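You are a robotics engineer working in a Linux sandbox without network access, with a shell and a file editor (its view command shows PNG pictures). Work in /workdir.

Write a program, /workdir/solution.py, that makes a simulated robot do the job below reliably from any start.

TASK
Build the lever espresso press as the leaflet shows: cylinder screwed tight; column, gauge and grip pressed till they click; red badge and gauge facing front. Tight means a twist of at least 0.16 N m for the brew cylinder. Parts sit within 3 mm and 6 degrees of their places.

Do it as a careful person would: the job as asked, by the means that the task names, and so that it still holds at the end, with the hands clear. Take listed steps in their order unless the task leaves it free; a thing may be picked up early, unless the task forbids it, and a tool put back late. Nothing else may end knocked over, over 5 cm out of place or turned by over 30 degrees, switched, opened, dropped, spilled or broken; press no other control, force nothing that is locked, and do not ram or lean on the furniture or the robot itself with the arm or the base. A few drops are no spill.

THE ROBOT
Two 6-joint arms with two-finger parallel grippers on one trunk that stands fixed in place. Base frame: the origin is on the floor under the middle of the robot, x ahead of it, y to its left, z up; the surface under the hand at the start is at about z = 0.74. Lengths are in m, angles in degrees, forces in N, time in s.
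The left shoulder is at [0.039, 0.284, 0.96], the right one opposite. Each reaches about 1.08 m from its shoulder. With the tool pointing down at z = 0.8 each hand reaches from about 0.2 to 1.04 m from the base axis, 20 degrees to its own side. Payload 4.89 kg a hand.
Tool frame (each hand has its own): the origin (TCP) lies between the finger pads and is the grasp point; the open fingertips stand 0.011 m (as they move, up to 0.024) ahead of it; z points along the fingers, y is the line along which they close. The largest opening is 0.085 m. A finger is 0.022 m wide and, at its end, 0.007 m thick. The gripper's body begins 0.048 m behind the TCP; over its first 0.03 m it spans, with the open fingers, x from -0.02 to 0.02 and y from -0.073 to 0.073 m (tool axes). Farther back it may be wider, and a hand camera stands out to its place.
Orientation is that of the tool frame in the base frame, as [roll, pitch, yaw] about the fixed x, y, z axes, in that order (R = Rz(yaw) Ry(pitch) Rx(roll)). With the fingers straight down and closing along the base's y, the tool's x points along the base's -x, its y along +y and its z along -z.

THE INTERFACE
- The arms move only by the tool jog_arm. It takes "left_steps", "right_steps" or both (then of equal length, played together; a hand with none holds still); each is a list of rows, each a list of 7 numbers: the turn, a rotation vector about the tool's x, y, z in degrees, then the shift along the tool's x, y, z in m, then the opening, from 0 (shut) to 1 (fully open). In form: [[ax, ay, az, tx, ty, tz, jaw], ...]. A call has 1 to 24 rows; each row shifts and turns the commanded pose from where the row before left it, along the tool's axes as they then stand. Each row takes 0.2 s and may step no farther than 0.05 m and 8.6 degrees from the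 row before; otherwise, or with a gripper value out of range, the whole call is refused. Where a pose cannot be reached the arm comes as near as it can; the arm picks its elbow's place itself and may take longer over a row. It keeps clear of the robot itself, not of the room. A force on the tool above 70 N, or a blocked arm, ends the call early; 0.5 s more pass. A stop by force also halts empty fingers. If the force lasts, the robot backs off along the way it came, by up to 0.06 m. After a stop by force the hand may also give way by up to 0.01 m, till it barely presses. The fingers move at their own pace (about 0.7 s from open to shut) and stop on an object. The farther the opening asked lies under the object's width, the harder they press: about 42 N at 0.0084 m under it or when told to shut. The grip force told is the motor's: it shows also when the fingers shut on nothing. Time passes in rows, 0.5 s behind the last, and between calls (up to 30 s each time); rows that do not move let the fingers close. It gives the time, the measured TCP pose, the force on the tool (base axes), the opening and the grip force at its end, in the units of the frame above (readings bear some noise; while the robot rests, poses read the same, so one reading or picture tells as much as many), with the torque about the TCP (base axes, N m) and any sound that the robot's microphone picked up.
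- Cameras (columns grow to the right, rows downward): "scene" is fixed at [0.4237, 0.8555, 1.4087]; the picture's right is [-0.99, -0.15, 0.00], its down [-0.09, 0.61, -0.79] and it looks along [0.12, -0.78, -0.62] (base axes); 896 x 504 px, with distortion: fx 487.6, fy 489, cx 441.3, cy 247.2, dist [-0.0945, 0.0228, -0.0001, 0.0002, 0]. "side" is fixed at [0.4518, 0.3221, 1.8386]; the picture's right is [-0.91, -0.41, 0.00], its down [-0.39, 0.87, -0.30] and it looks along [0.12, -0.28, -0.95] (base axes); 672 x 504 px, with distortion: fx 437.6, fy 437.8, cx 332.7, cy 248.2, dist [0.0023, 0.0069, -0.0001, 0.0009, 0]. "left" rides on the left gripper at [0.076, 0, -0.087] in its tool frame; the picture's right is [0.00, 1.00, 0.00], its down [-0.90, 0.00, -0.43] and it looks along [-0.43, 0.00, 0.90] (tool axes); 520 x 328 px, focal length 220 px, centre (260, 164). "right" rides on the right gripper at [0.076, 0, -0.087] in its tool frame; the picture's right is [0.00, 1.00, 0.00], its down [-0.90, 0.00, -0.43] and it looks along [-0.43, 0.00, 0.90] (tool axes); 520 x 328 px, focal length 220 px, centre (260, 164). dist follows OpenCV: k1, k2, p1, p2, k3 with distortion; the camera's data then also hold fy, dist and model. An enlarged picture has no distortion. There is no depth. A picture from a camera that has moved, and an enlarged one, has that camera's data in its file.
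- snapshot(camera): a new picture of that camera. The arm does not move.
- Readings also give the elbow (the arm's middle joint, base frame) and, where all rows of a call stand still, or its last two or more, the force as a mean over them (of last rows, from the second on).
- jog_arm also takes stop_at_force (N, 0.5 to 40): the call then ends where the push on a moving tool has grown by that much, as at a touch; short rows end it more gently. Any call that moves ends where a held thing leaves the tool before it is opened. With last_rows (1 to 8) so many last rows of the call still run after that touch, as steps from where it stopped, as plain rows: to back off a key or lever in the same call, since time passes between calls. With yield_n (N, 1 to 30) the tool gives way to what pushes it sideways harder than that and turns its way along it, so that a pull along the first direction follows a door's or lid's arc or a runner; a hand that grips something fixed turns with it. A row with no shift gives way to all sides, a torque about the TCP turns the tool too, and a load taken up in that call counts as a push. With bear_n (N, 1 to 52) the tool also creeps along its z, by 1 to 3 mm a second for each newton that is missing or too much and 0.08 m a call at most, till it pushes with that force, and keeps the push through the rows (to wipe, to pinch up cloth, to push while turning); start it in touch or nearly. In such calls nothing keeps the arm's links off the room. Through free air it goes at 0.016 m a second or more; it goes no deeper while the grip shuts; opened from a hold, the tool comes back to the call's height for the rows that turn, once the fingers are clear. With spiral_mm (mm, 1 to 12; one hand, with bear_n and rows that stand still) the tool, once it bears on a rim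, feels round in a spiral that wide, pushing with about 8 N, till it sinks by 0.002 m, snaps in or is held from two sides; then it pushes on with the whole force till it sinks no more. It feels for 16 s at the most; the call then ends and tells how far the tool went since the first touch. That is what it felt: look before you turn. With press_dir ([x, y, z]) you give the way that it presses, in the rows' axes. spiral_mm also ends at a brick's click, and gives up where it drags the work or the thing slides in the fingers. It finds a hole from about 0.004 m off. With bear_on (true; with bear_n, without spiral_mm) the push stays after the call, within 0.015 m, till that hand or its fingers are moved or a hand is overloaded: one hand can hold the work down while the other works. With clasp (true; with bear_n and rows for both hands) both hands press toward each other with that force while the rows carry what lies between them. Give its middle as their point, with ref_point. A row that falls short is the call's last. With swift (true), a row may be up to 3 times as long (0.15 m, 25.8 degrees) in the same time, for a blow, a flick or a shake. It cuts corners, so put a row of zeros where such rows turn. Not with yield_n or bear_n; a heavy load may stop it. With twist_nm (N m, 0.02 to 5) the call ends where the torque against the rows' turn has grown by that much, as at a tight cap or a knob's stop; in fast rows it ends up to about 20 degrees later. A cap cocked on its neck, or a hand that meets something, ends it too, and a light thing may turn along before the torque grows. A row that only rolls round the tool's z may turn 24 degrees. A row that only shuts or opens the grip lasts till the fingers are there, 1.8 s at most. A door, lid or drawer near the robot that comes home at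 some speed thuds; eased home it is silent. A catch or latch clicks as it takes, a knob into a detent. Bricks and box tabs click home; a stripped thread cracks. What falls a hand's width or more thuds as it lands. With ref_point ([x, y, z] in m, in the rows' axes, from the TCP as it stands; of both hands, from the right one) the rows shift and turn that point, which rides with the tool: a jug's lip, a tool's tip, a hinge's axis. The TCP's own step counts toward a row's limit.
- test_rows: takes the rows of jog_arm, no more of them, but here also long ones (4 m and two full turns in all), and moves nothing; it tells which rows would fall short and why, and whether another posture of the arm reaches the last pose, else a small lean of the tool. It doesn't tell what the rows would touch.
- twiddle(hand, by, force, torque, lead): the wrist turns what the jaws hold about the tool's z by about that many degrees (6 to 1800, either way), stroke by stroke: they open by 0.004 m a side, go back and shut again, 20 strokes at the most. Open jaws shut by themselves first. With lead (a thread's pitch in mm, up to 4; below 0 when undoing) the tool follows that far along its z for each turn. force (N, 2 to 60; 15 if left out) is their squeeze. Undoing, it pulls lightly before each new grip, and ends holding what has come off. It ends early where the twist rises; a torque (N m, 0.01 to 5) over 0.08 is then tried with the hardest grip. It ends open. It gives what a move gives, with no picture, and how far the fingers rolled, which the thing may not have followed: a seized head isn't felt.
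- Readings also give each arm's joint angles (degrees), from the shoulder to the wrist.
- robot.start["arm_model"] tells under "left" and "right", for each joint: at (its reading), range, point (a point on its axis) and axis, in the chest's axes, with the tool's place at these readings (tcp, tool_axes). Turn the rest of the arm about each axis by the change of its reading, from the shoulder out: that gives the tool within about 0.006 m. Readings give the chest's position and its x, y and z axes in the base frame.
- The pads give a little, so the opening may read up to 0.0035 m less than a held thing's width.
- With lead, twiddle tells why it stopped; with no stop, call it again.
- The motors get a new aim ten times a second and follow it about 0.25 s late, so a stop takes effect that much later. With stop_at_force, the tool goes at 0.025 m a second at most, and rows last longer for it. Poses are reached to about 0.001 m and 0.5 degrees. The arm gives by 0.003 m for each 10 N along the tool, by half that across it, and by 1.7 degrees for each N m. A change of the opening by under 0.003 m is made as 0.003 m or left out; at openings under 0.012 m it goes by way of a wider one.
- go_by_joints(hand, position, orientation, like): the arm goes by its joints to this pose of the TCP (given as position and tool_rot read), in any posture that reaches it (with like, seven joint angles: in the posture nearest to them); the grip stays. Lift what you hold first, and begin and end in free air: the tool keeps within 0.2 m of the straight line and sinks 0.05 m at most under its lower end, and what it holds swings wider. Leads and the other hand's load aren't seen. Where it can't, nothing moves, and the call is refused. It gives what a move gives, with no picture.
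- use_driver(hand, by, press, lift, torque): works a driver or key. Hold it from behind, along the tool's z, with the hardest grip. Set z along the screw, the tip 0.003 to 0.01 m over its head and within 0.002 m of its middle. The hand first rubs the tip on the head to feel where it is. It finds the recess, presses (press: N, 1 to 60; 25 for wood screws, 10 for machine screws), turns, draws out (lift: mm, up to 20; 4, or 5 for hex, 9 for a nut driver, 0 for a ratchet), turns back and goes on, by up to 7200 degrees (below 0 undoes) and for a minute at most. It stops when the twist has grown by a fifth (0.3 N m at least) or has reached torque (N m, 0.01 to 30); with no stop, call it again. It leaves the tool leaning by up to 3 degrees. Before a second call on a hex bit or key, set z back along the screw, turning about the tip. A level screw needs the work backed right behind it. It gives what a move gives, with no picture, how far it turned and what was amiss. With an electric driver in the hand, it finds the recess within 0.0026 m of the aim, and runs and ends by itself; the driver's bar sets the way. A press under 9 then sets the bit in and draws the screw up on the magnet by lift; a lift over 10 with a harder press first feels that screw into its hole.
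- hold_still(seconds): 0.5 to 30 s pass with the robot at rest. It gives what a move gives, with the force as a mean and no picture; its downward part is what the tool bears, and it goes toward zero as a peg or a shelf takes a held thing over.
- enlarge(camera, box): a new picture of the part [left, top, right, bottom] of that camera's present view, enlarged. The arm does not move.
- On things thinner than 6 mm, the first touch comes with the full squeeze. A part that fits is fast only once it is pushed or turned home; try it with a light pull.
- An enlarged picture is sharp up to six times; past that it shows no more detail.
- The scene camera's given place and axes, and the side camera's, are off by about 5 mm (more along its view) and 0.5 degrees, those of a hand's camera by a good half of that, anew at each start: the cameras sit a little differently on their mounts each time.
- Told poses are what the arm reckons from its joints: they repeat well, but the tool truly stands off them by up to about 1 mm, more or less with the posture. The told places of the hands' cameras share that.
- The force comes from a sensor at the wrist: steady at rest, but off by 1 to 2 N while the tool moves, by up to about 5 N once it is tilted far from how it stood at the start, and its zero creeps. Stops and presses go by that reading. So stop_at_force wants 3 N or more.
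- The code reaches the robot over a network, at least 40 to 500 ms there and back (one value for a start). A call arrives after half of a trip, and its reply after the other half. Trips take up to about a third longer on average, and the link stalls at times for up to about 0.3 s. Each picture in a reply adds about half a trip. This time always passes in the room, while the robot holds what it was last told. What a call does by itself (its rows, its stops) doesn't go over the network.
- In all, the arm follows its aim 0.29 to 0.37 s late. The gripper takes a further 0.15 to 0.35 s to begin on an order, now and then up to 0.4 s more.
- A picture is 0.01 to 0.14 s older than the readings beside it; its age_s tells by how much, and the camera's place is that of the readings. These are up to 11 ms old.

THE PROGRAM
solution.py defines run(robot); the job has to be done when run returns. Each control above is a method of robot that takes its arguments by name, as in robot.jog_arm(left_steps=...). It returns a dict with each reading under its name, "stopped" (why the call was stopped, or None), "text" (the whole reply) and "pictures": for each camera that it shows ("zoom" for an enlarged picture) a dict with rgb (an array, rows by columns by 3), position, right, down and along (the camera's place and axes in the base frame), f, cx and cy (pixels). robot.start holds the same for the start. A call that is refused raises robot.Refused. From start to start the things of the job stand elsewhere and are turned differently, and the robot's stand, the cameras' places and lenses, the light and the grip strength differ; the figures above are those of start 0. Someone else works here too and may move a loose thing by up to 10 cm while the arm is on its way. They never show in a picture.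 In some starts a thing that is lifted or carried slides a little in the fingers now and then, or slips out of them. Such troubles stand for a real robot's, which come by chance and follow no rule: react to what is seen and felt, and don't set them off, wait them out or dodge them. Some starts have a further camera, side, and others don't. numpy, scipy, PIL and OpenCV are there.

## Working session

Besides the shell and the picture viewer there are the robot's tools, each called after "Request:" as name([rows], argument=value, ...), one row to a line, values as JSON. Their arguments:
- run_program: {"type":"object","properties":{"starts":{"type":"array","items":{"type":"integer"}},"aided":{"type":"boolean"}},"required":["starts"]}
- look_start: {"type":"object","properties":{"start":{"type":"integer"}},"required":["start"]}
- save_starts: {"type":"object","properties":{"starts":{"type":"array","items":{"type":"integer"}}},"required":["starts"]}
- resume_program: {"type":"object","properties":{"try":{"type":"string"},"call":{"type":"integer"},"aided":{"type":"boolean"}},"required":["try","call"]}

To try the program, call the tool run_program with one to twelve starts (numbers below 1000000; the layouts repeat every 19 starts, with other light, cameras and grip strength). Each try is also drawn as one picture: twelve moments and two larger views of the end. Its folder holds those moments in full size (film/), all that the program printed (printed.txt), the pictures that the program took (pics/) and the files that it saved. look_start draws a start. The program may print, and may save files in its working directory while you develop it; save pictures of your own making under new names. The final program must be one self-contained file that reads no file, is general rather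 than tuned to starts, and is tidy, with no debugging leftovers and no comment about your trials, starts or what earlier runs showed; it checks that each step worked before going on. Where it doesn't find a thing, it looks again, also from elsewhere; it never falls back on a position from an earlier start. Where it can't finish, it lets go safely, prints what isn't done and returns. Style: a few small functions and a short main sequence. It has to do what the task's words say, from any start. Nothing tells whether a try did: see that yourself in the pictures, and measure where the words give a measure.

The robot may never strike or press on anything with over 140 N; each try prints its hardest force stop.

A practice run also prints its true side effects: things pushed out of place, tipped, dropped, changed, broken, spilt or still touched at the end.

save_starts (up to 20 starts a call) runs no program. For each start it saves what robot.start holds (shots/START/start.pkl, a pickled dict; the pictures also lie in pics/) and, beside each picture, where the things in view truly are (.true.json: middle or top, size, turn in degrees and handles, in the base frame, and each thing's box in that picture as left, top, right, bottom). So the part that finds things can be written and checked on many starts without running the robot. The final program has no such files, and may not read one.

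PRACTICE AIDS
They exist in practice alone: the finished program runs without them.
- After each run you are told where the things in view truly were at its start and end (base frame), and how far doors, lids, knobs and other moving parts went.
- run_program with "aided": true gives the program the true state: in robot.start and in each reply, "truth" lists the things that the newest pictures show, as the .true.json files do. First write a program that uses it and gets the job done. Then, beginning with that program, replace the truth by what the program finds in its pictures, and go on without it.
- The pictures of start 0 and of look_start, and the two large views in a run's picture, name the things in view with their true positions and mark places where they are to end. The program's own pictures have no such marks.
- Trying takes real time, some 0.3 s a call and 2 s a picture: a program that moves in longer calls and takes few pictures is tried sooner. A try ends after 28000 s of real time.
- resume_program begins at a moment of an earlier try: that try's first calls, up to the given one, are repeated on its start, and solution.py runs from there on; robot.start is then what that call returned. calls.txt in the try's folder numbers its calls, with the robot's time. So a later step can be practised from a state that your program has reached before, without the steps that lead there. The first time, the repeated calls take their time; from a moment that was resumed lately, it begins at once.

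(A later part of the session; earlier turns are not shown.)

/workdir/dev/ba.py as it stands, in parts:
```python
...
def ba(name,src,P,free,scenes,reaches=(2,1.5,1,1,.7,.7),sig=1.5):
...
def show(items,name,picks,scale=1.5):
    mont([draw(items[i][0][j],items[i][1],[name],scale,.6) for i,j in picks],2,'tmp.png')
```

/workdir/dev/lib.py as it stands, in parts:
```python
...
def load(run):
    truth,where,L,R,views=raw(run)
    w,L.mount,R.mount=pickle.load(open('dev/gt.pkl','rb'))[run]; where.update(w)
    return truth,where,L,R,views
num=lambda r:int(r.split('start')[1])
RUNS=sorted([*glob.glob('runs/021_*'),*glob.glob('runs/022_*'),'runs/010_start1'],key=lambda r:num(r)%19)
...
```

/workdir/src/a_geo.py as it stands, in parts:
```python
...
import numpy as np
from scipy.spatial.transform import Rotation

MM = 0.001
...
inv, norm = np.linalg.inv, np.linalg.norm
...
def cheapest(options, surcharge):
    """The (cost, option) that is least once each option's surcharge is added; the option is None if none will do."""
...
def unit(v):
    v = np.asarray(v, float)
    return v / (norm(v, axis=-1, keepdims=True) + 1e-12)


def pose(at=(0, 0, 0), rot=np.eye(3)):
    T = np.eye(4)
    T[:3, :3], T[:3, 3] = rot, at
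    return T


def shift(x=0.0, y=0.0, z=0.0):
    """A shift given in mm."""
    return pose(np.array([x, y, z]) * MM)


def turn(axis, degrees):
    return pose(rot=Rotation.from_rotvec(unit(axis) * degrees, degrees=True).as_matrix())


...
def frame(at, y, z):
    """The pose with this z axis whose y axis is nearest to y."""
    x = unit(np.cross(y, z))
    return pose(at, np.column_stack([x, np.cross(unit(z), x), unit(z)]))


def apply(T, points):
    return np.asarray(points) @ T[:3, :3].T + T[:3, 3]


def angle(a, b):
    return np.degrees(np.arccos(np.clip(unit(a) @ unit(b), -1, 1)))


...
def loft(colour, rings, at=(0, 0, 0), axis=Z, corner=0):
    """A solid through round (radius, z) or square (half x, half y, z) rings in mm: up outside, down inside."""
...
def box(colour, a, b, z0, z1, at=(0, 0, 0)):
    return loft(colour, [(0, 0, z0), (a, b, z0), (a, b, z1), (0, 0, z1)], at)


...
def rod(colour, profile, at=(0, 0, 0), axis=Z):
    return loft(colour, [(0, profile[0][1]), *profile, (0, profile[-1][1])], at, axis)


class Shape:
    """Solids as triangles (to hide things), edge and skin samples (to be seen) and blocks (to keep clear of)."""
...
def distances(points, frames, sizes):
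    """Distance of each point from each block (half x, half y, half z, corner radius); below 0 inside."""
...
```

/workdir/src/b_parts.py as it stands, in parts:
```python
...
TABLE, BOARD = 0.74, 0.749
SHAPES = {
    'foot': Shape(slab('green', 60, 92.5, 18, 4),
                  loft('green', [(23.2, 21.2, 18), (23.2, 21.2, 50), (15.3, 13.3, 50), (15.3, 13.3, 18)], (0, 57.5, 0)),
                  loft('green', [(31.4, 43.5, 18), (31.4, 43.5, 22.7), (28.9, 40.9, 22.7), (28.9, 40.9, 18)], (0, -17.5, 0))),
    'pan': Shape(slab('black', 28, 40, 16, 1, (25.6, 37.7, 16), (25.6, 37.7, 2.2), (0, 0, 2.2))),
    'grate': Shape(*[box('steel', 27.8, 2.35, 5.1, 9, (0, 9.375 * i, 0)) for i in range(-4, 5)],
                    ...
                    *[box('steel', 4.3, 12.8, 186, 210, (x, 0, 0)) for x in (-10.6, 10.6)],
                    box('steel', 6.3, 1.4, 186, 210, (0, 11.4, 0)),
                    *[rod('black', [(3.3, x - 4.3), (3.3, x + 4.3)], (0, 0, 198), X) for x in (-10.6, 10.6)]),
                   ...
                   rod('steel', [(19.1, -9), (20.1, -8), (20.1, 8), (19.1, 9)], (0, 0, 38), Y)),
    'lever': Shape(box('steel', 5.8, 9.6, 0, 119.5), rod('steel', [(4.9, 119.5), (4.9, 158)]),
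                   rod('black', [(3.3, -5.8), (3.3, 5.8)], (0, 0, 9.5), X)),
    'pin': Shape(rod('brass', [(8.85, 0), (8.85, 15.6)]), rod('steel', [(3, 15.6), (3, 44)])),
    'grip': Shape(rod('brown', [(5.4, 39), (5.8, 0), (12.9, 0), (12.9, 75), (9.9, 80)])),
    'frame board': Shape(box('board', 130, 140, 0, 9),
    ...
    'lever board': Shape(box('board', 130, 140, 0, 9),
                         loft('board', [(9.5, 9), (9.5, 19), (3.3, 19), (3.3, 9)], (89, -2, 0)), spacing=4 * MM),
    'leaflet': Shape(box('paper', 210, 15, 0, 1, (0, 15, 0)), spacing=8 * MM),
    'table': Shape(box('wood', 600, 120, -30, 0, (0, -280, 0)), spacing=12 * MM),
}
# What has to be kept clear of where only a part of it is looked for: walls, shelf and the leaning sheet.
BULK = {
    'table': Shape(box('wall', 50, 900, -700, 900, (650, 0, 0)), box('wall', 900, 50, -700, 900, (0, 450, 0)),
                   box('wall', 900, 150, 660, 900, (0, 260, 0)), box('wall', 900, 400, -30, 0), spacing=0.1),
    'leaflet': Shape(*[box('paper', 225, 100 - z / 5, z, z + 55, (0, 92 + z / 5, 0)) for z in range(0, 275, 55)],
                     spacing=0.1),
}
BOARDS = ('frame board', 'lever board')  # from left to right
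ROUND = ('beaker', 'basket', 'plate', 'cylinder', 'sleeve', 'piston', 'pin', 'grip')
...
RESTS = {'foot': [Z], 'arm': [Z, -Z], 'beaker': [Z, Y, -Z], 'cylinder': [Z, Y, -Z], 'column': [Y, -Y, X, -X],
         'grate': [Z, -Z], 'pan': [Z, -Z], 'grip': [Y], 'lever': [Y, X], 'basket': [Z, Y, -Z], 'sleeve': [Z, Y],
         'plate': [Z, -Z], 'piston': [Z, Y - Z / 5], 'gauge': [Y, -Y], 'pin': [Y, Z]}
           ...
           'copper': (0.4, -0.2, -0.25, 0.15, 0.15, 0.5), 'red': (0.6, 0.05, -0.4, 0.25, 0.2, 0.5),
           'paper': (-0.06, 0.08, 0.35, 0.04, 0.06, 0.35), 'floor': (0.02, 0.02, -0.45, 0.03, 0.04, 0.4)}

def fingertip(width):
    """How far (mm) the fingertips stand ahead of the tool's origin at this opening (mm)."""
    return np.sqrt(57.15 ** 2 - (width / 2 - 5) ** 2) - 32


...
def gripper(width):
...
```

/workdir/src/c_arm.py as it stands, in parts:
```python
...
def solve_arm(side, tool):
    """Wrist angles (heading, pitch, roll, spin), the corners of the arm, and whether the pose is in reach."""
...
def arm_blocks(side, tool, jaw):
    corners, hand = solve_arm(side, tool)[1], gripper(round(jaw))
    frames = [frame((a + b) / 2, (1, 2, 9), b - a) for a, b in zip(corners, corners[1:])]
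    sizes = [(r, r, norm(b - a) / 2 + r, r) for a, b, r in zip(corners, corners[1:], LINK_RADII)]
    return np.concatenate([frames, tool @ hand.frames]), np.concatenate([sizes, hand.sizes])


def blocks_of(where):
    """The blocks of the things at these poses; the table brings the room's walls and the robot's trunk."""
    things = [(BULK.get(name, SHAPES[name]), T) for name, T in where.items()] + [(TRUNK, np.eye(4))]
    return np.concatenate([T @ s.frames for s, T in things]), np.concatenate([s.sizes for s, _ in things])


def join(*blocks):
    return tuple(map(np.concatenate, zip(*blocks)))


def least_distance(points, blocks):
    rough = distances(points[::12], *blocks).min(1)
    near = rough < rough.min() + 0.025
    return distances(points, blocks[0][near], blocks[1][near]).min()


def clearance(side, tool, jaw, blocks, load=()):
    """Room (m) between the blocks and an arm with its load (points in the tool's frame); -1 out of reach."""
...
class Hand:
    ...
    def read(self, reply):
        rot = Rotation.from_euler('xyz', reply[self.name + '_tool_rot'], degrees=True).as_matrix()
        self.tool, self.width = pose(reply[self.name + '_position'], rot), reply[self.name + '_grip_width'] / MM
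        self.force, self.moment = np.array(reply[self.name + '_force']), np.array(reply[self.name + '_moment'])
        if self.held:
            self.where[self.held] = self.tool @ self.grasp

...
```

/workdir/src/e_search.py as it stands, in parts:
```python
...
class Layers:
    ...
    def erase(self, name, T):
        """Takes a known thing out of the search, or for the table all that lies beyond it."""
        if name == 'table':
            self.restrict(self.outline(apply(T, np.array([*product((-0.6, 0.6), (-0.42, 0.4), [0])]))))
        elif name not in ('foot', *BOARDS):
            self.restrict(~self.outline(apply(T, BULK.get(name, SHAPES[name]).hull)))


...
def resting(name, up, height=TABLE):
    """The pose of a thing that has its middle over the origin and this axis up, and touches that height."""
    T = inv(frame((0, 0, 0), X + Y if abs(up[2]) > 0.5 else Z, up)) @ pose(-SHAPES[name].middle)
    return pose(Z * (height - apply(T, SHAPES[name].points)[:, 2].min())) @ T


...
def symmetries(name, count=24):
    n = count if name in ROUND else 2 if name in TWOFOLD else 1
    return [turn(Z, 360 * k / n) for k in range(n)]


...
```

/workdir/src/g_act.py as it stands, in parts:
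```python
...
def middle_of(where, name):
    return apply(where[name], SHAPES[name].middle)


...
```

View /workdir/t.jpg

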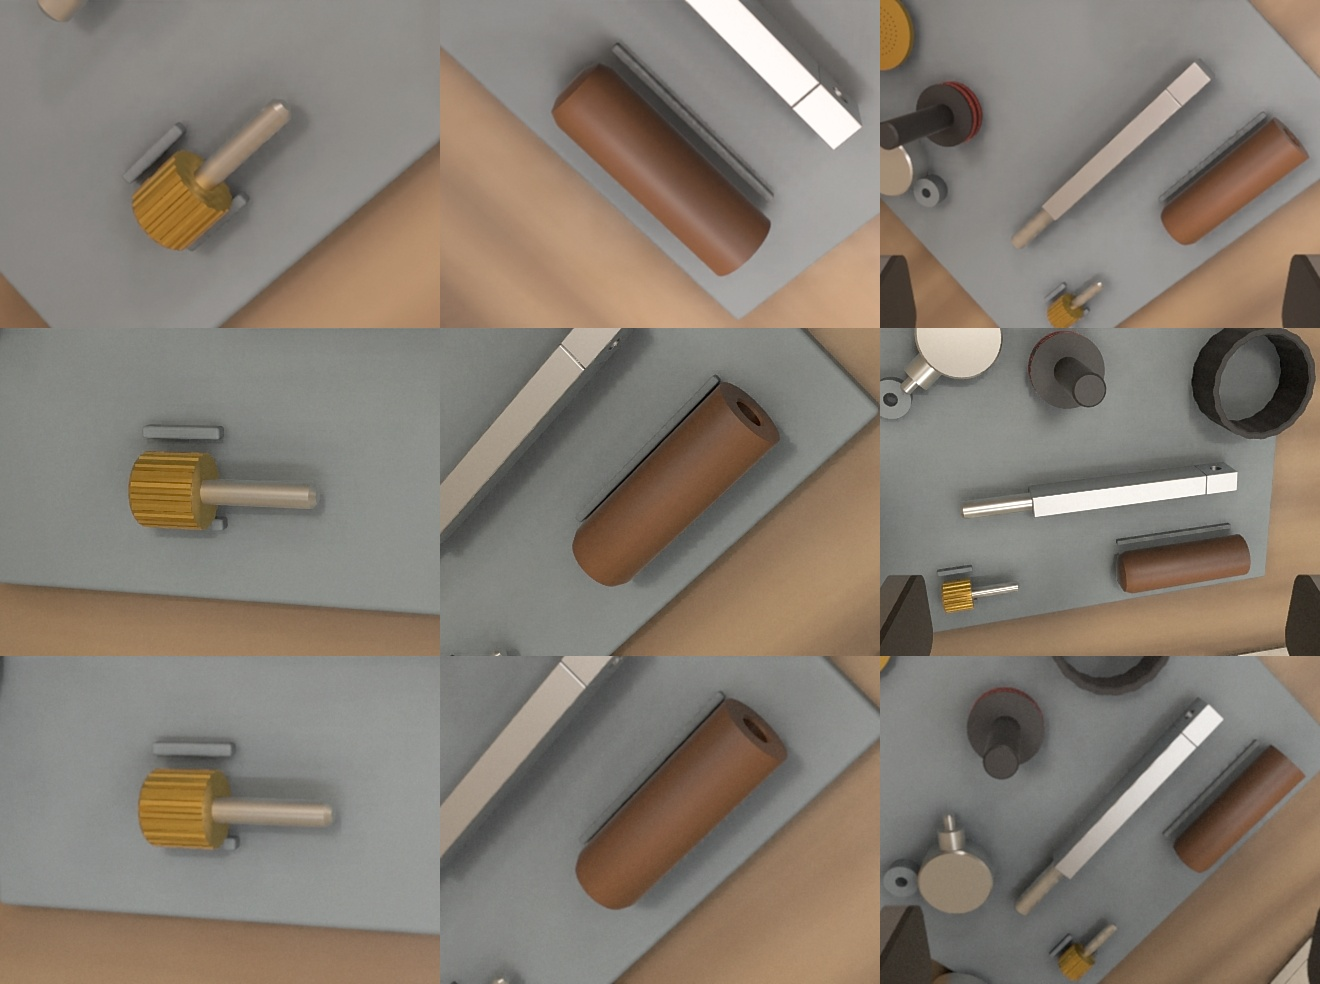

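```bash
cd /workdir && cat > dev/t.py <<'E'
exec(open('dev/ba.py').read())
data=[load(r) for r in RUNS if '010' not in r]
def sc(*tags): return [(vs,w) for t,w,L,R,views in data for tag in tags for vs in [[v for v in views if v.tag==tag]] if len(vs)>1]
if sys.argv[1]=='0':
    ba('pin',"Shape(rod('brass',[(R,0),(R,h)]),rod('steel',[(r,h),(r,L-c),(r-c,L)]))",dict(R=8.85,h=15.6,r=2.8,L=44,c=.8),['R','h','r','L'],sc('pin'))
    ba('grip',"Shape(rod('brown',[(ri-.4,39),(ri,0),(R,0),(R,a),(r,L)]))",dict(ri=5.8,R=12.9,a=75,r=9.9,L=80),['ri','R','a','r','L'],sc('grip'))
    ba('gauge',"Shape(rod('steel',[(r,0),(r,a),(q,a),(q,20)]),rod('steel',[(R-c,-t),(R,c-t),(R,t-c),(R-c,t)],(0,0,m),Y))",dict(r=2.9,a=8,q=7,R=20.1,c=1,t=9,m=38),['r','a','q','R','c','t','m'],sc('gauge'))
    ba('lever',"Shape(box('steel',a,b,0,L),rod('steel',[(r,L),(r,M)]),rod('black',[(q,-a),(q,a)],(0,0,h),X))",dict(a=5.8,b=9.6,L=119.5,r=4.9,M=158,q=3.3,h=9.5),['a','b','L','r','M','q','h'],sc('lever'))
else:
    P,it=ba('lever board',"Shape(box('board',130,140,0,9),loft('board',[(hr,9),(hr,hh),(3.3,hh),(3.3,9)],(hx,hy,0)),*[box('board',l,t,9,h,(x,y+s*d,0)) for x,l,d,h in((px,pl,pd,ph),(gx,gl,gd,gh)) for s in(-1,1)])",dict(hr=9.5,hh=19,hx=89,hy=-2,t=1.5,y=111.2,px=72,pl=9,pd=11,ph=12.5,gx=-63,gl=35,gd=14,gh=12.5),['t','y','px','pl','pd','ph','gx','gl','gd','gh','hr','hh','hx','hy'],sc('pin','grip','gauge'),reaches=(3,2,1.5,1,1,.7))
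    show(it,'lever board',[(3,0),(4,0),(9,1),(10,1)],1.2)
E
export OMP_NUM_THREADS=1 OPENBLAS_NUM_THREADS=1; time (python3 dev/t.py 0 & python3 dev/t.py 1; wait)
```

```text
Still running in the background as job /tmp/bash_jobs.1000/86703c59505b (pid 5228).
```

View /workdir/tmp.png

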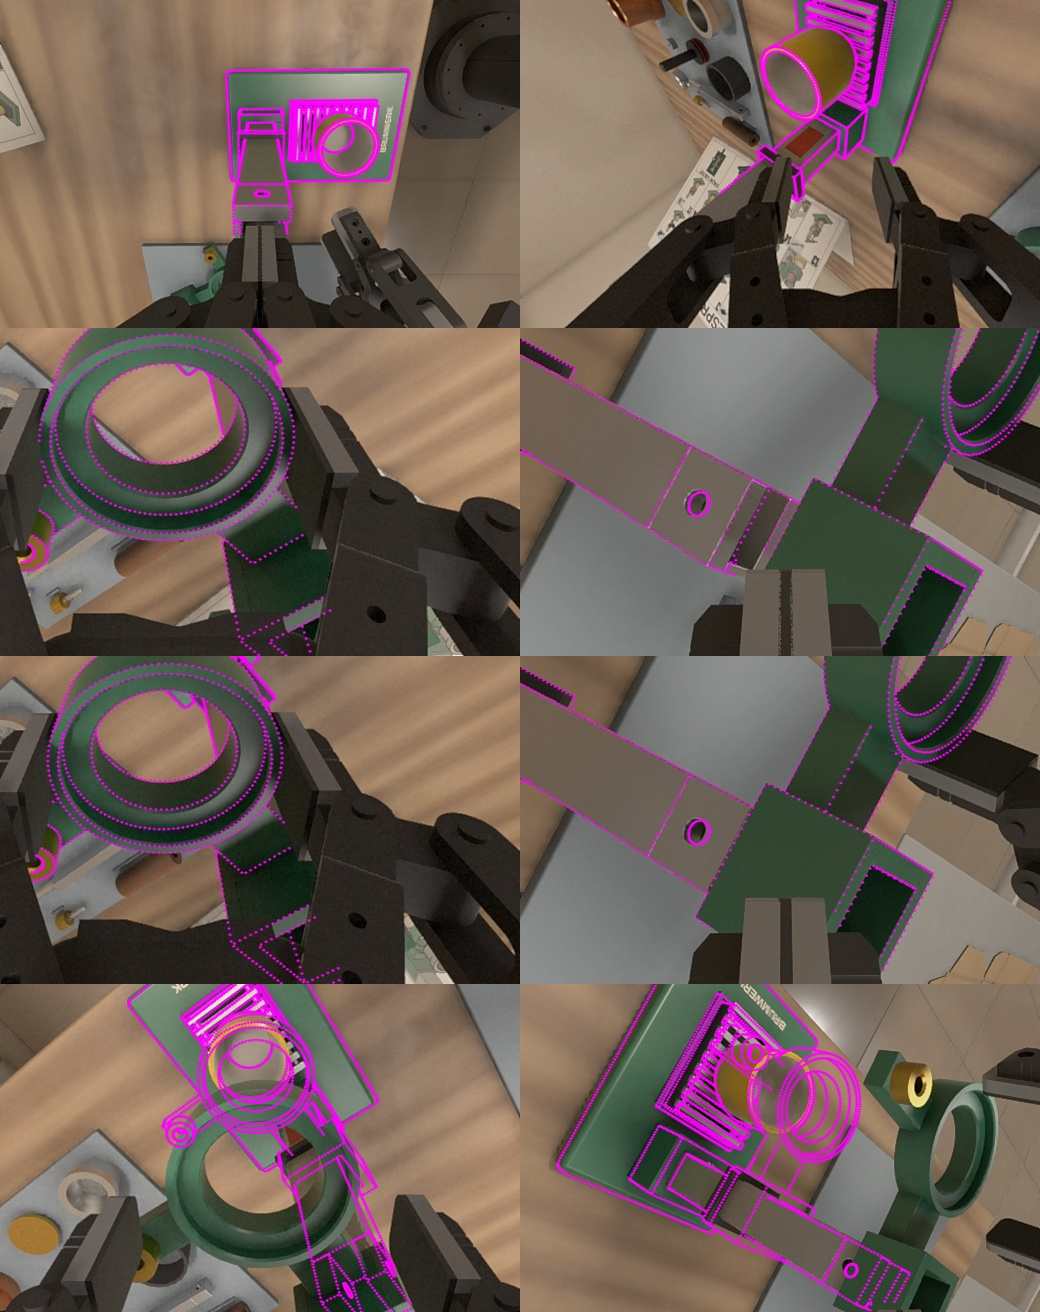

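```bash
cd /workdir && free -m | head -3; cat /tmp/bash_jobs.1000/86703c59505b/std*; kill -- -$(cat /tmp/bash_jobs.1000/86703c59505b/pid); sleep 2; python3 - <<'E'
s=open('dev/t.py').read()
s=s.replace("data=[load(r) for r in RUNS if '010' not in r]","data=[(t,w,L,R,[v for v in vs if v.tag in('pin','grip','gauge','lever')]) for r in RUNS[2::2] for t,w,L,R,vs in [load(r)]]")
open('dev/t.py','w').write(s)
E
export OMP_NUM_THREADS=1 OPENBLAS_NUM_THREADS=1; time (timeout 500 python3 dev/t.py 0 & timeout 500 python3 dev/t.py 1; wait)
```

```text
               total        used        free      shared  buff/cache   available
Mem:            3984        3216         681          13         308         768
Swap:              0           0           0
pin share 0.71 7 R=8.91(0.06) h=15.34(0.12) r=3.00(0.06) L=43.13(0.22)
grip share 0.81 8 ri=5.93(0.23) R=12.88(0.03) a=74.86(0.34) r=10.46(0.22) L=79.25(0.17)
gauge share 0.70 7 r=2.95(0.12) a=7.76(0.23) q=7.03(0.07) R=20.07(0.04) c=0.99(0.04) t=8.98(0.10) m=37.85(0.22)
lever share 0.81 8 a=5.82(0.02) b=9.70(0.19) L=119.29(0.19) r=4.80(0.06) M=157.83(0.30) q=3.39(0.27) h=9.70(0.34)
lever board share 0.76 22 t=1.30(0.03) y=110.50(0.08) px=71.86(0.35) pl=9.03(0.15) pd=10.72(0.09) ph=11.75(0.36) gx=-63.27(0.25) gl=35.75(0.23) gd=13.84(0.08) gh=12.29(0.17) hr=9.52(0.05) hh=18.99(0.29) hx=88.44(0.16) hy=-2.00(1.25)
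real	0m36.897s
user	0m54.083s
sys	0m0.638s
```

```bash
cd /workdir
python3 - <<'E'
p='src/b_parts.py'; s=open(p).read()
s=s.replace("""loft('board', [(9.5, 9), (9.5, 19), (3.3, 19), (3.3, 9)], (89, -2, 0)), spacing=4 * MM),""",
"""loft('board', [(9.5, 9), (9.5, 19), (3.3, 19), (3.3, 9)], (88.5, -2, 0)),
                         *[box('board', length, 1.3, 9, 12, (x, 110.5 + side * y, 0))
                           for x, y, length in ((72, 10.7, 9), (-63, 13.8, 36)) for side in (-1, 1)], spacing=4 * MM),""")
s=s.replace("""Shape(*[box('paper', 225, 100 - z / 5, z, z + 55, (0, 92 + z / 5, 0)) for z in range(0, 275, 55)],
                     spacing=0.1),""","""Shape(*[box('paper', 220, 104 - 0.28 * z, z, z + 25, (0, 98 + 0.28 * z, 0)) for z in range(0, 275, 25)],
                     spacing=0.1),""")
s=s.replace("Shape(rod('brass', [(8.85, 0), (8.85, 15.6)]), rod('steel', [(3, 15.6), (3, 44)]))","Shape(rod('brass', [(8.9, 0), (8.9, 15.5)]), rod('steel', [(3, 15.5), (3, 42.6), (2.2, 43.4)]))")
s=s.replace("(12.9, 75), (9.9, 80)]","(12.9, 75), (10.3, 79.4)]")
s=s.replace("rod('steel', [(4.9, 119.5), (4.9, 158)])","rod('steel', [(4.85, 119.5), (4.85, 157), (4, 158)])")
s=s.replace("""box('steel', 6.3, 1.4, 186, 210, (0, 11.4, 0)),""","""box('steel', 6.3, 1.4, 186, 210, (0, 11.4, 0)), box('red', 9, 0.3, 48, 76, (0, -13, 0)),""")
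s=s.replace("'table': Shape(box('wood', 600, 120, -30, 0, (0, -280, 0)), spacing=12 * MM),\n","")
s=s.replace("    'leaflet': Shape(box('paper', 210, 15, 0, 1, (0, 15, 0)), spacing=8 * MM),\n    }","}")
s=s.replace("# What has to be kept clear of where only a part of it is looked for: walls, shelf and the leaning sheet.","# What is only kept clear of: the table with the walls and shelf round it, and the leaning sheet.")
s=s.replace("""           'paper': (-0.06, 0.08, 0.35, 0.04, 0.06, 0.35), 'floor'""","""           'floor'""")
open(p,'w').write(s)
for p in('src/c_arm.py','src/e_search.py'):
    s=open(p).read(); s=s.replace("BULK.get(name, SHAPES[name])","(SHAPES | BULK)[name]"); open(p,'w').write(s)
E
sed -n '/lever board/,/^BOARDS/p' src/b_parts.py
cat > src/f_plan.py <<'E'


# ---------------------------------------------------------------- how each part is held and where it goes

# The part that it sits on, its pose there and the way that it goes in (its own axes); then, in mm before its place:
# where it meets the rim, where it counts as slid in, and where the fingers have to let go of it.
Seat = namedtuple('Seat', 'on pose way depth short drop', defaults=(2, 0))
SEATS = {
    'pan': Seat('foot', shift(0, -17.5, 18), -Z, 5),
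    'grate': Seat('pan', shift(0, 0, 11), -Z, 5, 3.2, 2),
    'beaker': Seat('grate', shift(0, 0, 9), -Z, 0),
    'column': Seat('foot', shift(0, 57.5, 18), -Z, 32, 5),
    'arm': Seat('column', shift(0, -75, 94), -Z, 116),
    'basket': Seat('arm', shift(0, 0, -8), -Z, 22, 7, 5),
    'plate': Seat('basket', shift(0, 0, 26), -Z, 5, 3.2, 2),
    'cylinder': Seat('arm', shift(0, 0, 14.5), -Z, 12, 6),
    'sleeve': Seat('cylinder', shift(0, 0, 17), -Z, 39),
    'piston': Seat('cylinder', shift(0, 0, 13.3), -Z, 42.5, 4),
    'gauge': Seat('arm', shift(56, 0, 12), -Z, 8, 4),
    'lever': Seat('column', shift(z=197.6) @ turn(X, 91.5) @ shift(z=-9.5), -Y, 22),
    'pin': Seat('column', shift(30.5, 0, 197.8) @ turn(Y, -90), Z, 28),
    'grip': Seat('lever', shift(0, 0, 119.5), -Z, 39, 7),
}
ORDER = ['foot', *SEATS]
# A point between the pads (mm), the closing axis, the width there, how far the fingertips reach past the point,
# the turns of the fingers about the closing axis away from the part's -z (degrees), and a cost.
AROUND, SLIGHT, SIDEWAYS = range(-180, 180, 15), (0, -15, 15), range(0, 91, 15)
FLATWISE = [side * a for side in (-1, 1) for a in range(60, 121, 15)]
HOLDS = {
    'foot': [((0, 57.5, 36), Y, 42.4, 13, SLIGHT, 0), ((0, 57.5, 36), X, 46.4, 13, SLIGHT, 0.5)],
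    'pan': [((0, y, 11), X, 56, 4, SLIGHT, abs(y) / 40) for y in (0, -15, 15)] + [((0, 0, 11), Y, 80, 4, SLIGHT, 2)],
    'grate': [((0, y, 7), X, 56, past, SLIGHT, abs(y) / 40 + 3.5 - past) for y in (0, -19, 19, -28, 28) for past in (3.5, 2)]
             + [((x, 0, 7), Y, 79.7, 3, SLIGHT, 2) for x in (0, -15, 15)],
    'beaker': [((0, 0, 37), X, 51.5, 11, SIDEWAYS, 0)],
    'column': [((0, 0, 115), axis, width, 10, AROUND, 0) for axis, width in ((X, 30), (Y, 26))]
              + [((0, 0, z), X, 30, 10, range(-120, 121, 15), abs(z - 100) / 100) for z in (60, 140, 172)]
              + [((0, 0, 172), Y, 26, 10, range(-45, 46, 15), 0.7)],
    'arm': [((0, 75 + 8 * s, 26), X, 42.3, 7, (-30 * s, -45 * s, -60 * s), 0) for s in (-1, 1)]
           + [((0, 75, 26), X, 42.3, 7, SLIGHT, 1)]
           + [((0, 0, 12), np.array([0.755, s * 0.656, 0]), 65, 9, SLIGHT, 8) for s in (-1, 1)],
    'basket': [((0, 0, 27), X, 49.4, 3.5, (0, 15), 0), ((0, 0, 25), X, 49.4, 6, SIDEWAYS[2:], 0)],
    'plate': [((0, 0, 7), X, 47.2, past, (0, 15, 30), 3.5 - past) for past in (3.5, 2)],
    'cylinder': [((0, 0, 42), X, 51.2, 12, SIDEWAYS, 0)],
    'sleeve': [((0, 0, 18), X, 59, 10, SIDEWAYS, 0)],
    'piston': [((0, 0, 54), X, 14.8, 9, SIDEWAYS, 0), ((0, 0, 30), X, 14.8, 7, range(60, 121, 15), 0)],
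    'gauge': [((0, 0, 38), turn(Y, a)[:3, 0], 40.2, past, FLATWISE, abs(a) / 60 + (6 - past) / 8)
              for a in (0, -20, 20, -40, 40) for past in (6, -2)] + [((0, 0, 40), Y, 18, 10, range(-30, 31, 15), 0)],
    'lever': [((0, 0, z), X, 11.6, 5, (-90, -105, -75), abs(z - 58) / 100) for z in (58, 108)],
    'pin': [((0, 0, 3.5), X, 17.7, past, (90,), 3.5 - past) for past in (3.5, 2)],
    'grip': [((0, 0, 40), X, 25.8, 7, (90, 75, 105), 0)],
}
SPREAD = 10  # mm by which the fingers open wider than a part


class Hold:
    """The tool's pose in a part's frame, and the opening (mm)."""

    def __init__(self, T, width, cost=0):
        self.pose, self.width, self.cost = T, width, cost


@lru_cache(None)
def holds(name):
    """The holds at which only the pads touch a part."""
    found = []
    for point, closing, width, past, turns, cost in HOLDS[name]:
        for degrees, sign in product(turns, (1, -1)):
            z, hand = apply(turn(closing, degrees), unit(closing * closing[2] - Z)), gripper(round(width + 4))
            G = frame((point + z * (past - fingertip(width))) * MM, sign * closing, z)
            if distances(apply(inv(G), SHAPES[name].hull), hand.frames, hand.sizes).min() > 1.2 * MM:
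                found.append(Hold(G, width, cost))
    return found


def seat_of(where, name):
    return where[SEATS[name].on] @ SEATS[name].pose


def short_of(seat, name, distance):
    """A part's pose this far (mm) before its seat."""
    return seat @ shift(*-SEATS[name].way * distance)


def strain(side, tool):
    """The cost of a posture: upright, near and with the wrist unwound is best."""
    wrist, corners, ok = solve_arm(side, tool)
    lean, stretch = angle(tool[:3, 2], -Z), norm(corners[-1] - corners[0])
    return (lean / 50) ** 2 + (wrist[3] / 5) ** 2 + 5 * max(stretch - 0.7, 0) if ok and lean < 80 else np.inf


class Site:
    """A place where one hand takes a part from or puts it into; tells the best way for each hold."""

    def __init__(self, hand, name, T, seated=False):
        self.side, self.name, self.T, self.seated = hand.side, name, T, seated
        things = {other: P for other, P in hand.where.items() if other != name}
        self.blocks = self.loose = blocks_of(things)
        floors = self.blocks[1][:, :2].min(1) > 0.12
        self.loose = (self.blocks[0] - floors[:, None, None] * (shift(z=4) - np.eye(4)), self.blocks[1])
        self.ways, self.best = lru_cache(None)(self.ways), lru_cache(None)(self.best)

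    def ways(self, hold):
        """The tool's poses that have the part here in this hold, with their costs, the cheapest first."""
        tools = [self.T @ S @ hold.pose for S in symmetries(self.name)]
        return sorted(((strain(self.side, T) + hold.cost / 2, T) for T in tools), key=lambda way: way[0])

    def crowding(self, tool, width):
        stations = [(tool @ shift(z=-back), min(width + SPREAD, 85)) for back in (0, 15, 40)]
        if self.seated:
            stations.append((short_of(self.T, self.name, SEATS[self.name].depth + 20) @ inv(self.T) @ tool, width))
        if clearance(self.side, tool, width, self.blocks) < 0.3 * MM:
            return np.inf
        room = min(clearance(self.side, T, jaw, self.loose) for T, jaw in stations) / MM
        return max(6 - room, 0) ** 2 * (0.02 if self.seated else 0.08) if room > 0.3 else np.inf

    def best(self, hold):
        """The cost and the tool's pose of the best way that is free."""
        return cheapest(self.ways(hold), lambda tool: self.crowding(tool, hold.width))


def meeting(giver, name, a, b):
    """The cost, and the tools' poses, of passing a part from hold a of this hand to hold b of the other."""
    own = gripper(round(a.width + SPREAD))
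    blocks, hull = (a.pose @ own.frames, own.sizes), gripper(round(b.width + SPREAD)).hull
    room, grasp = max(((least_distance(apply(S @ b.pose, hull), blocks), S @ b.pose) for S in symmetries(name, 4)),
                      key=lambda option: option[0])
    if room < 2.5 * MM:
        return np.inf, None
    wrists = [apply(G, -0.24 * Z) for G in (a.pose, grasp)]
    across, middle = unit(wrists[0] - wrists[1]) * giver.side, (a.pose + grasp)[:3, 3] / 2
    up = sum(wrists) / 2 - middle
    pair, front = inv(frame(middle, across, up - across * (up @ across))), giver.where['table'][0, 3] - 0.4
    options = []
    for x, y, z, yaw, pitch in product((0, 0.1), (0.2, 0.05, -0.1), (0.85, 0.93, 1.03), (0, -30, 30), (0, -30)):
        T = pose((max(front + 0.1, 0.45) + x, y, z)) @ turn(Z, yaw) @ turn(Y, pitch) @ pair
        options.append((strain(giver.side, T @ a.pose) + strain(-giver.side, T @ grasp) + 3 * (z - 0.85), T))
    things = blocks_of({other: P for other, P in giver.where.items() if other != name})
    load = [apply(inv(a.pose), SHAPES[name].hull)]

    def hindrance(T):
        free = (clearance(giver.side, T @ a.pose, a.width, things, load) > 0.03
                and clearance(-giver.side, T @ grasp, b.width, things) > 0.03
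                and all(clearance(-giver.side, T @ grasp @ shift(z=-back), b.width,
                                  arm_blocks(giver.side, T @ a.pose, a.width)) > 2 * MM for back in (0, 45)))
        return 0 if free else np.inf
    cost, T = cheapest(options, hindrance)
    return cost / 4 + 0.02 * max(10 - room / MM, 0) ** 2, None if T is None else (T @ a.pose, T @ grasp)


# One hand's share in moving a part: its hold, and the tool's poses where it takes the part and where it leaves it.
Leg = namedtuple('Leg', 'hand hold start end')


def plan(hands, name, start, goal, seated):
    """The legs of the easiest way to move a part: by one hand, else passed from hand to hand. None if there is none.

    Without a start, the part is in a hand already.
    """
    target, passes = {hand: Site(hand, name, goal, seated) for hand in hands}, {}
    if start is None:
        firsts = {(hand, Hold(inv(hand.grasp), hand.width)): (0, None) for hand in hands if hand.held}
    else:
        source = {hand: Site(hand, name, start) for hand in hands}
        firsts = {(hand, a): source[hand].best(a) for hand, a in product(hands, holds(name))}
    options = []
    for (giver, a), (cost, _) in firsts.items():
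        lasts = [(giver, a), *product([giver.other], holds(name))] if cost < np.inf else []
        options += [(cost + target[taker].ways(b)[0][0] + 4 * (taker is not giver), (giver, a, taker, b))
                    for taker, b in lasts]

    def surcharge(option):
        giver, a, taker, b = option
        cost = target[taker].best(b)[0] - target[taker].ways(b)[0][0]
        if cost < np.inf and giver is not taker:
            extra, passes[option] = meeting(giver, name, a, b)
            cost += extra
        return cost
    option = cheapest(options, surcharge)[1]
    if not option:
        return None
    giver, a, taker, b = option
    first, last = firsts[giver, a][1], target[taker].best(b)[1]
    if giver is taker:
        return [Leg(giver, a, first, last)]
    return [Leg(giver, a, first, passes[option][0]), Leg(taker, b, passes[option][1], last)]


def drop_off(where, name):
    """Where the fingers are to let go of a part."""
    return short_of(seat_of(where, name), name, SEATS[name].drop) if name in SEATS else foot_place(where)


def foot_place(where):
    """A free place between the boards where the foot's front faces the robot."""
    front, y = where['table'][0, 3] - 0.4, np.mean([where[board][1, 3] for board in BOARDS])
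    x = np.clip(0.55, front + 0.12, front + 0.25)
    blocks = blocks_of({name: T for name, T in where.items() if name not in ('foot', 'table')})
    options = [(np.hypot(dx, 2 * dy), pose((x + dx, y + dy, TABLE)) @ turn(Z, -90))
               for dx, dy in product(np.arange(front + 0.11 - x, 0.3, 0.015), np.arange(-0.06, 0.061, 0.015))]

    def crowding(T):
        room = least_distance(apply(T, SHAPES['foot'].hull), blocks)
        return 5 * max(0.04 - room, 0) if room > 5 * MM else 10 - room
    return cheapest(options, crowding)[1]


def free_places(where, name):
    """Poses in which a part would lie flat on the table or a board, with room round it; the handiest first."""
    shape, middle = SHAPES[name], middle_of(where, name)
    edges = np.vstack([apply(T, SHAPES[other].points) for other, T in where.items() if other in SHAPES and other != name])
    spots = apply(where['table'], np.mgrid[-0.45:0.45:0.02, -0.4 + shape.radius + 0.04:0.1:0.02, :1].reshape(3, -1).T)
    room = KDTree(edges[:, :2]).query(spots[:, :2])[0] - shape.radius
    costs = (norm(spots - middle, axis=1) + np.abs(spots[:, 0] - 0.55) + 2 * np.maximum(np.abs(spots[:, 1]) - 0.25, 0)
             + 10 * np.maximum(0.05 - room, 0) + 99 * (room < 0.008) + 99 * (np.abs(spots[:, 1] - where['foot'][1, 3]) < 0.11))
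    up = max(RESTS[name], key=lambda axis: where[name][2, :3] @ axis)
    for _ in range(3):
        spot = spots[costs.argmin()]
        costs += 99 * (norm(spots - spot, axis=1) < 0.12)
        on_board = any((np.abs(apply(inv(where[board]), spot)[:2]) < (0.13, 0.14)).all() for board in BOARDS)
        for yaw in [0] if name in ROUND and abs(up[2]) == 1 else range(0, 360, 45):
            yield pose(spot * (1, 1, 0)) @ turn(Z, yaw) @ resting(name, up, BOARD if on_board else TABLE)


def lying_on(where, name):
    """The loose parts that would be lifted along with this one."""
    raised = np.vstack([apply(shift(z=h) @ where[name], SHAPES[name].hull) for h in (8, 16, 24)])
    return [other for other in ORDER[ORDER.index(name) + 1:]
            if distances(raised, where[other] @ SHAPES[other].frames, SHAPES[other].sizes).min() < -3 * MM]
E
sed -i 's/^from scipy.spatial.transform import Rotation/from scipy.spatial import KDTree\nfrom scipy.spatial.transform import Rotation/' src/a_geo.py
sed -i 's/        self.blocks = self.loose = blocks_of(things)/        self.blocks = blocks_of(things)/' src/f_plan.py
cat > dev/plan.py <<'E'
exec(open('dev/lib.py').read())
only=[int(a) for a in sys.argv[2:]]
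say=lambda p:(''.join(f"{l.hand.name[0]}({angle(l.start[:3,2],-Z):.0f},{angle(l.end[:3,2],-Z):.0f})" for l in p) if p else 'NONE')
for run in RUNS[int(sys.argv[1])::2] if not only else [r for r in RUNS if num(r) in only]:
    truth,where,L,R,views=load(run); out=[]; del views
    for name in ORDER:
        t0=time.time(); goal=drop_off(where,name)
        if lying_on(where,name): out.append(f'{name} under {lying_on(where,name)}')
        p=plan((L,R),name,where[name],goal,name!='foot')
        if not p or len(p)>1 and name!='gauge' or angle(p[0].start[:3,2],-Z)>20 and name!='arm' or time.time()-t0>6: out.append(f"{name[:4]}:"+say(p)+(f"[{time.time()-t0:.0f}s]" if time.time()-t0>6 else ''))
        if not p:
            t0=time.time()
            for P in free_places(where,name):
                a=plan((L,R),name,where[name],P,False); b=a and plan((L,R),name,P,goal,True)
                if b: out.append(f'via{P[:2,3]} {say(a)} {say(b)} [{time.time()-t0:.0f}s]'); break
        where[name]=seat_of(where,name) if name!='foot' else goal
    print(num(run),*out,flush=True)
E
export OMP_NUM_THREADS=1 OPENBLAS_NUM_THREADS=1; (timeout 550 python3 dev/plan.py 0 > q0.txt 2>&1 &  timeout 550 python3 dev/plan.py 1 > q1.txt 2>&1; wait) ; cat q0.txt q1.txt
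```

```text
    'lever board': Shape(box('board', 130, 140, 0, 9),
                         loft('board', [(9.5, 9), (9.5, 19), (3.3, 19), (3.3, 9)], (88.5, -2, 0)),
                         *[box('board', length, 1.3, 9, 12, (x, 110.5 + side * y, 0))
                           for x, y, length in ((72, 10.7, 9), (-63, 13.8, 36)) for side in (-1, 1)], spacing=4 * MM),
}
# What is only kept clear of: the table with the walls and shelf round it, and the leaning sheet.
BULK = {
    'table': Shape(box('wall', 50, 900, -700, 900, (650, 0, 0)), box('wall', 900, 50, -700, 900, (0, 450, 0)),
                   box('wall', 900, 150, 660, 900, (0, 260, 0)), box('wall', 900, 400, -30, 0), spacing=0.1),
    'leaflet': Shape(*[box('paper', 220, 104 - 0.28 * z, z, z + 25, (0, 98 + 0.28 * z, 0)) for z in range(0, 275, 25)],
                     spacing=0.1),
}
BOARDS = ('frame board', 'lever board')  # from left to right
19 beak:r(45,45) colu:l(47,45) bask:l(26,0) gaug:r(22,38)l(37,0)
21 foot under ['piston'] beak:l(44,45) colu:l(17,38)r(52,15)[8s] pist:r(21,51)l(54,0)
23 colu:l(3,35)r(55,15)[10s] gaug:r(7,53)l(52,0)[6s]
25 colu:l(20,33)r(42,0)[9s]
27 colu:l(2,39)r(51,0)[9s]
29 beak:l(45,45) colu:l(4,35)r(55,15)[7s] gaug:r(8,53)l(52,0)[7s]
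12 colu:l(52,45) bask:l(23,0)
14 colu:l(48,45)
16 colu:l(2,35)r(55,0)[10s] gaug:r(1,45)l(45,15)[7s]
18 beak:l(44,45) colu:l(19,48)r(56,15)[10s]
1 colu:l(30,28)r(47,15)
22 colu:l(4,42)r(48,0)[7s] plat:NONE gaug:r(4,45)l(45,0)[7s]
24 beak:l(46,45) colu:l(66,30) gaug:r(1,46)l(44,0)[7s]
26 colu:l(41,45) pist:r(2,51)l(54,0) gaug:r(1,45)l(45,0)[7s]
28 beak:l(44,45) colu:l(51,45) pist:r(1,51)l(54,0)
11 beak:l(44,45) colu:l(17,38)r(52,15)[16s] plat:l(30,0) gaug:r(0,45)l(45,0)[12s]
13 colu:l(3,35)r(55,0)[7s] pist:r(27,51)l(54,0) gaug:NONE via[ 0.57 -0.27] r(8,15) r(0,45)l(45,0) [12s]
15 colu:l(52,45) bask:NONE via[ 0.79 -0.24] r(5,15) r(0,0) [1s] gaug:r(0,46)l(44,0)[11s]
17 beak:l(43,45) colu:l(50,45)
```

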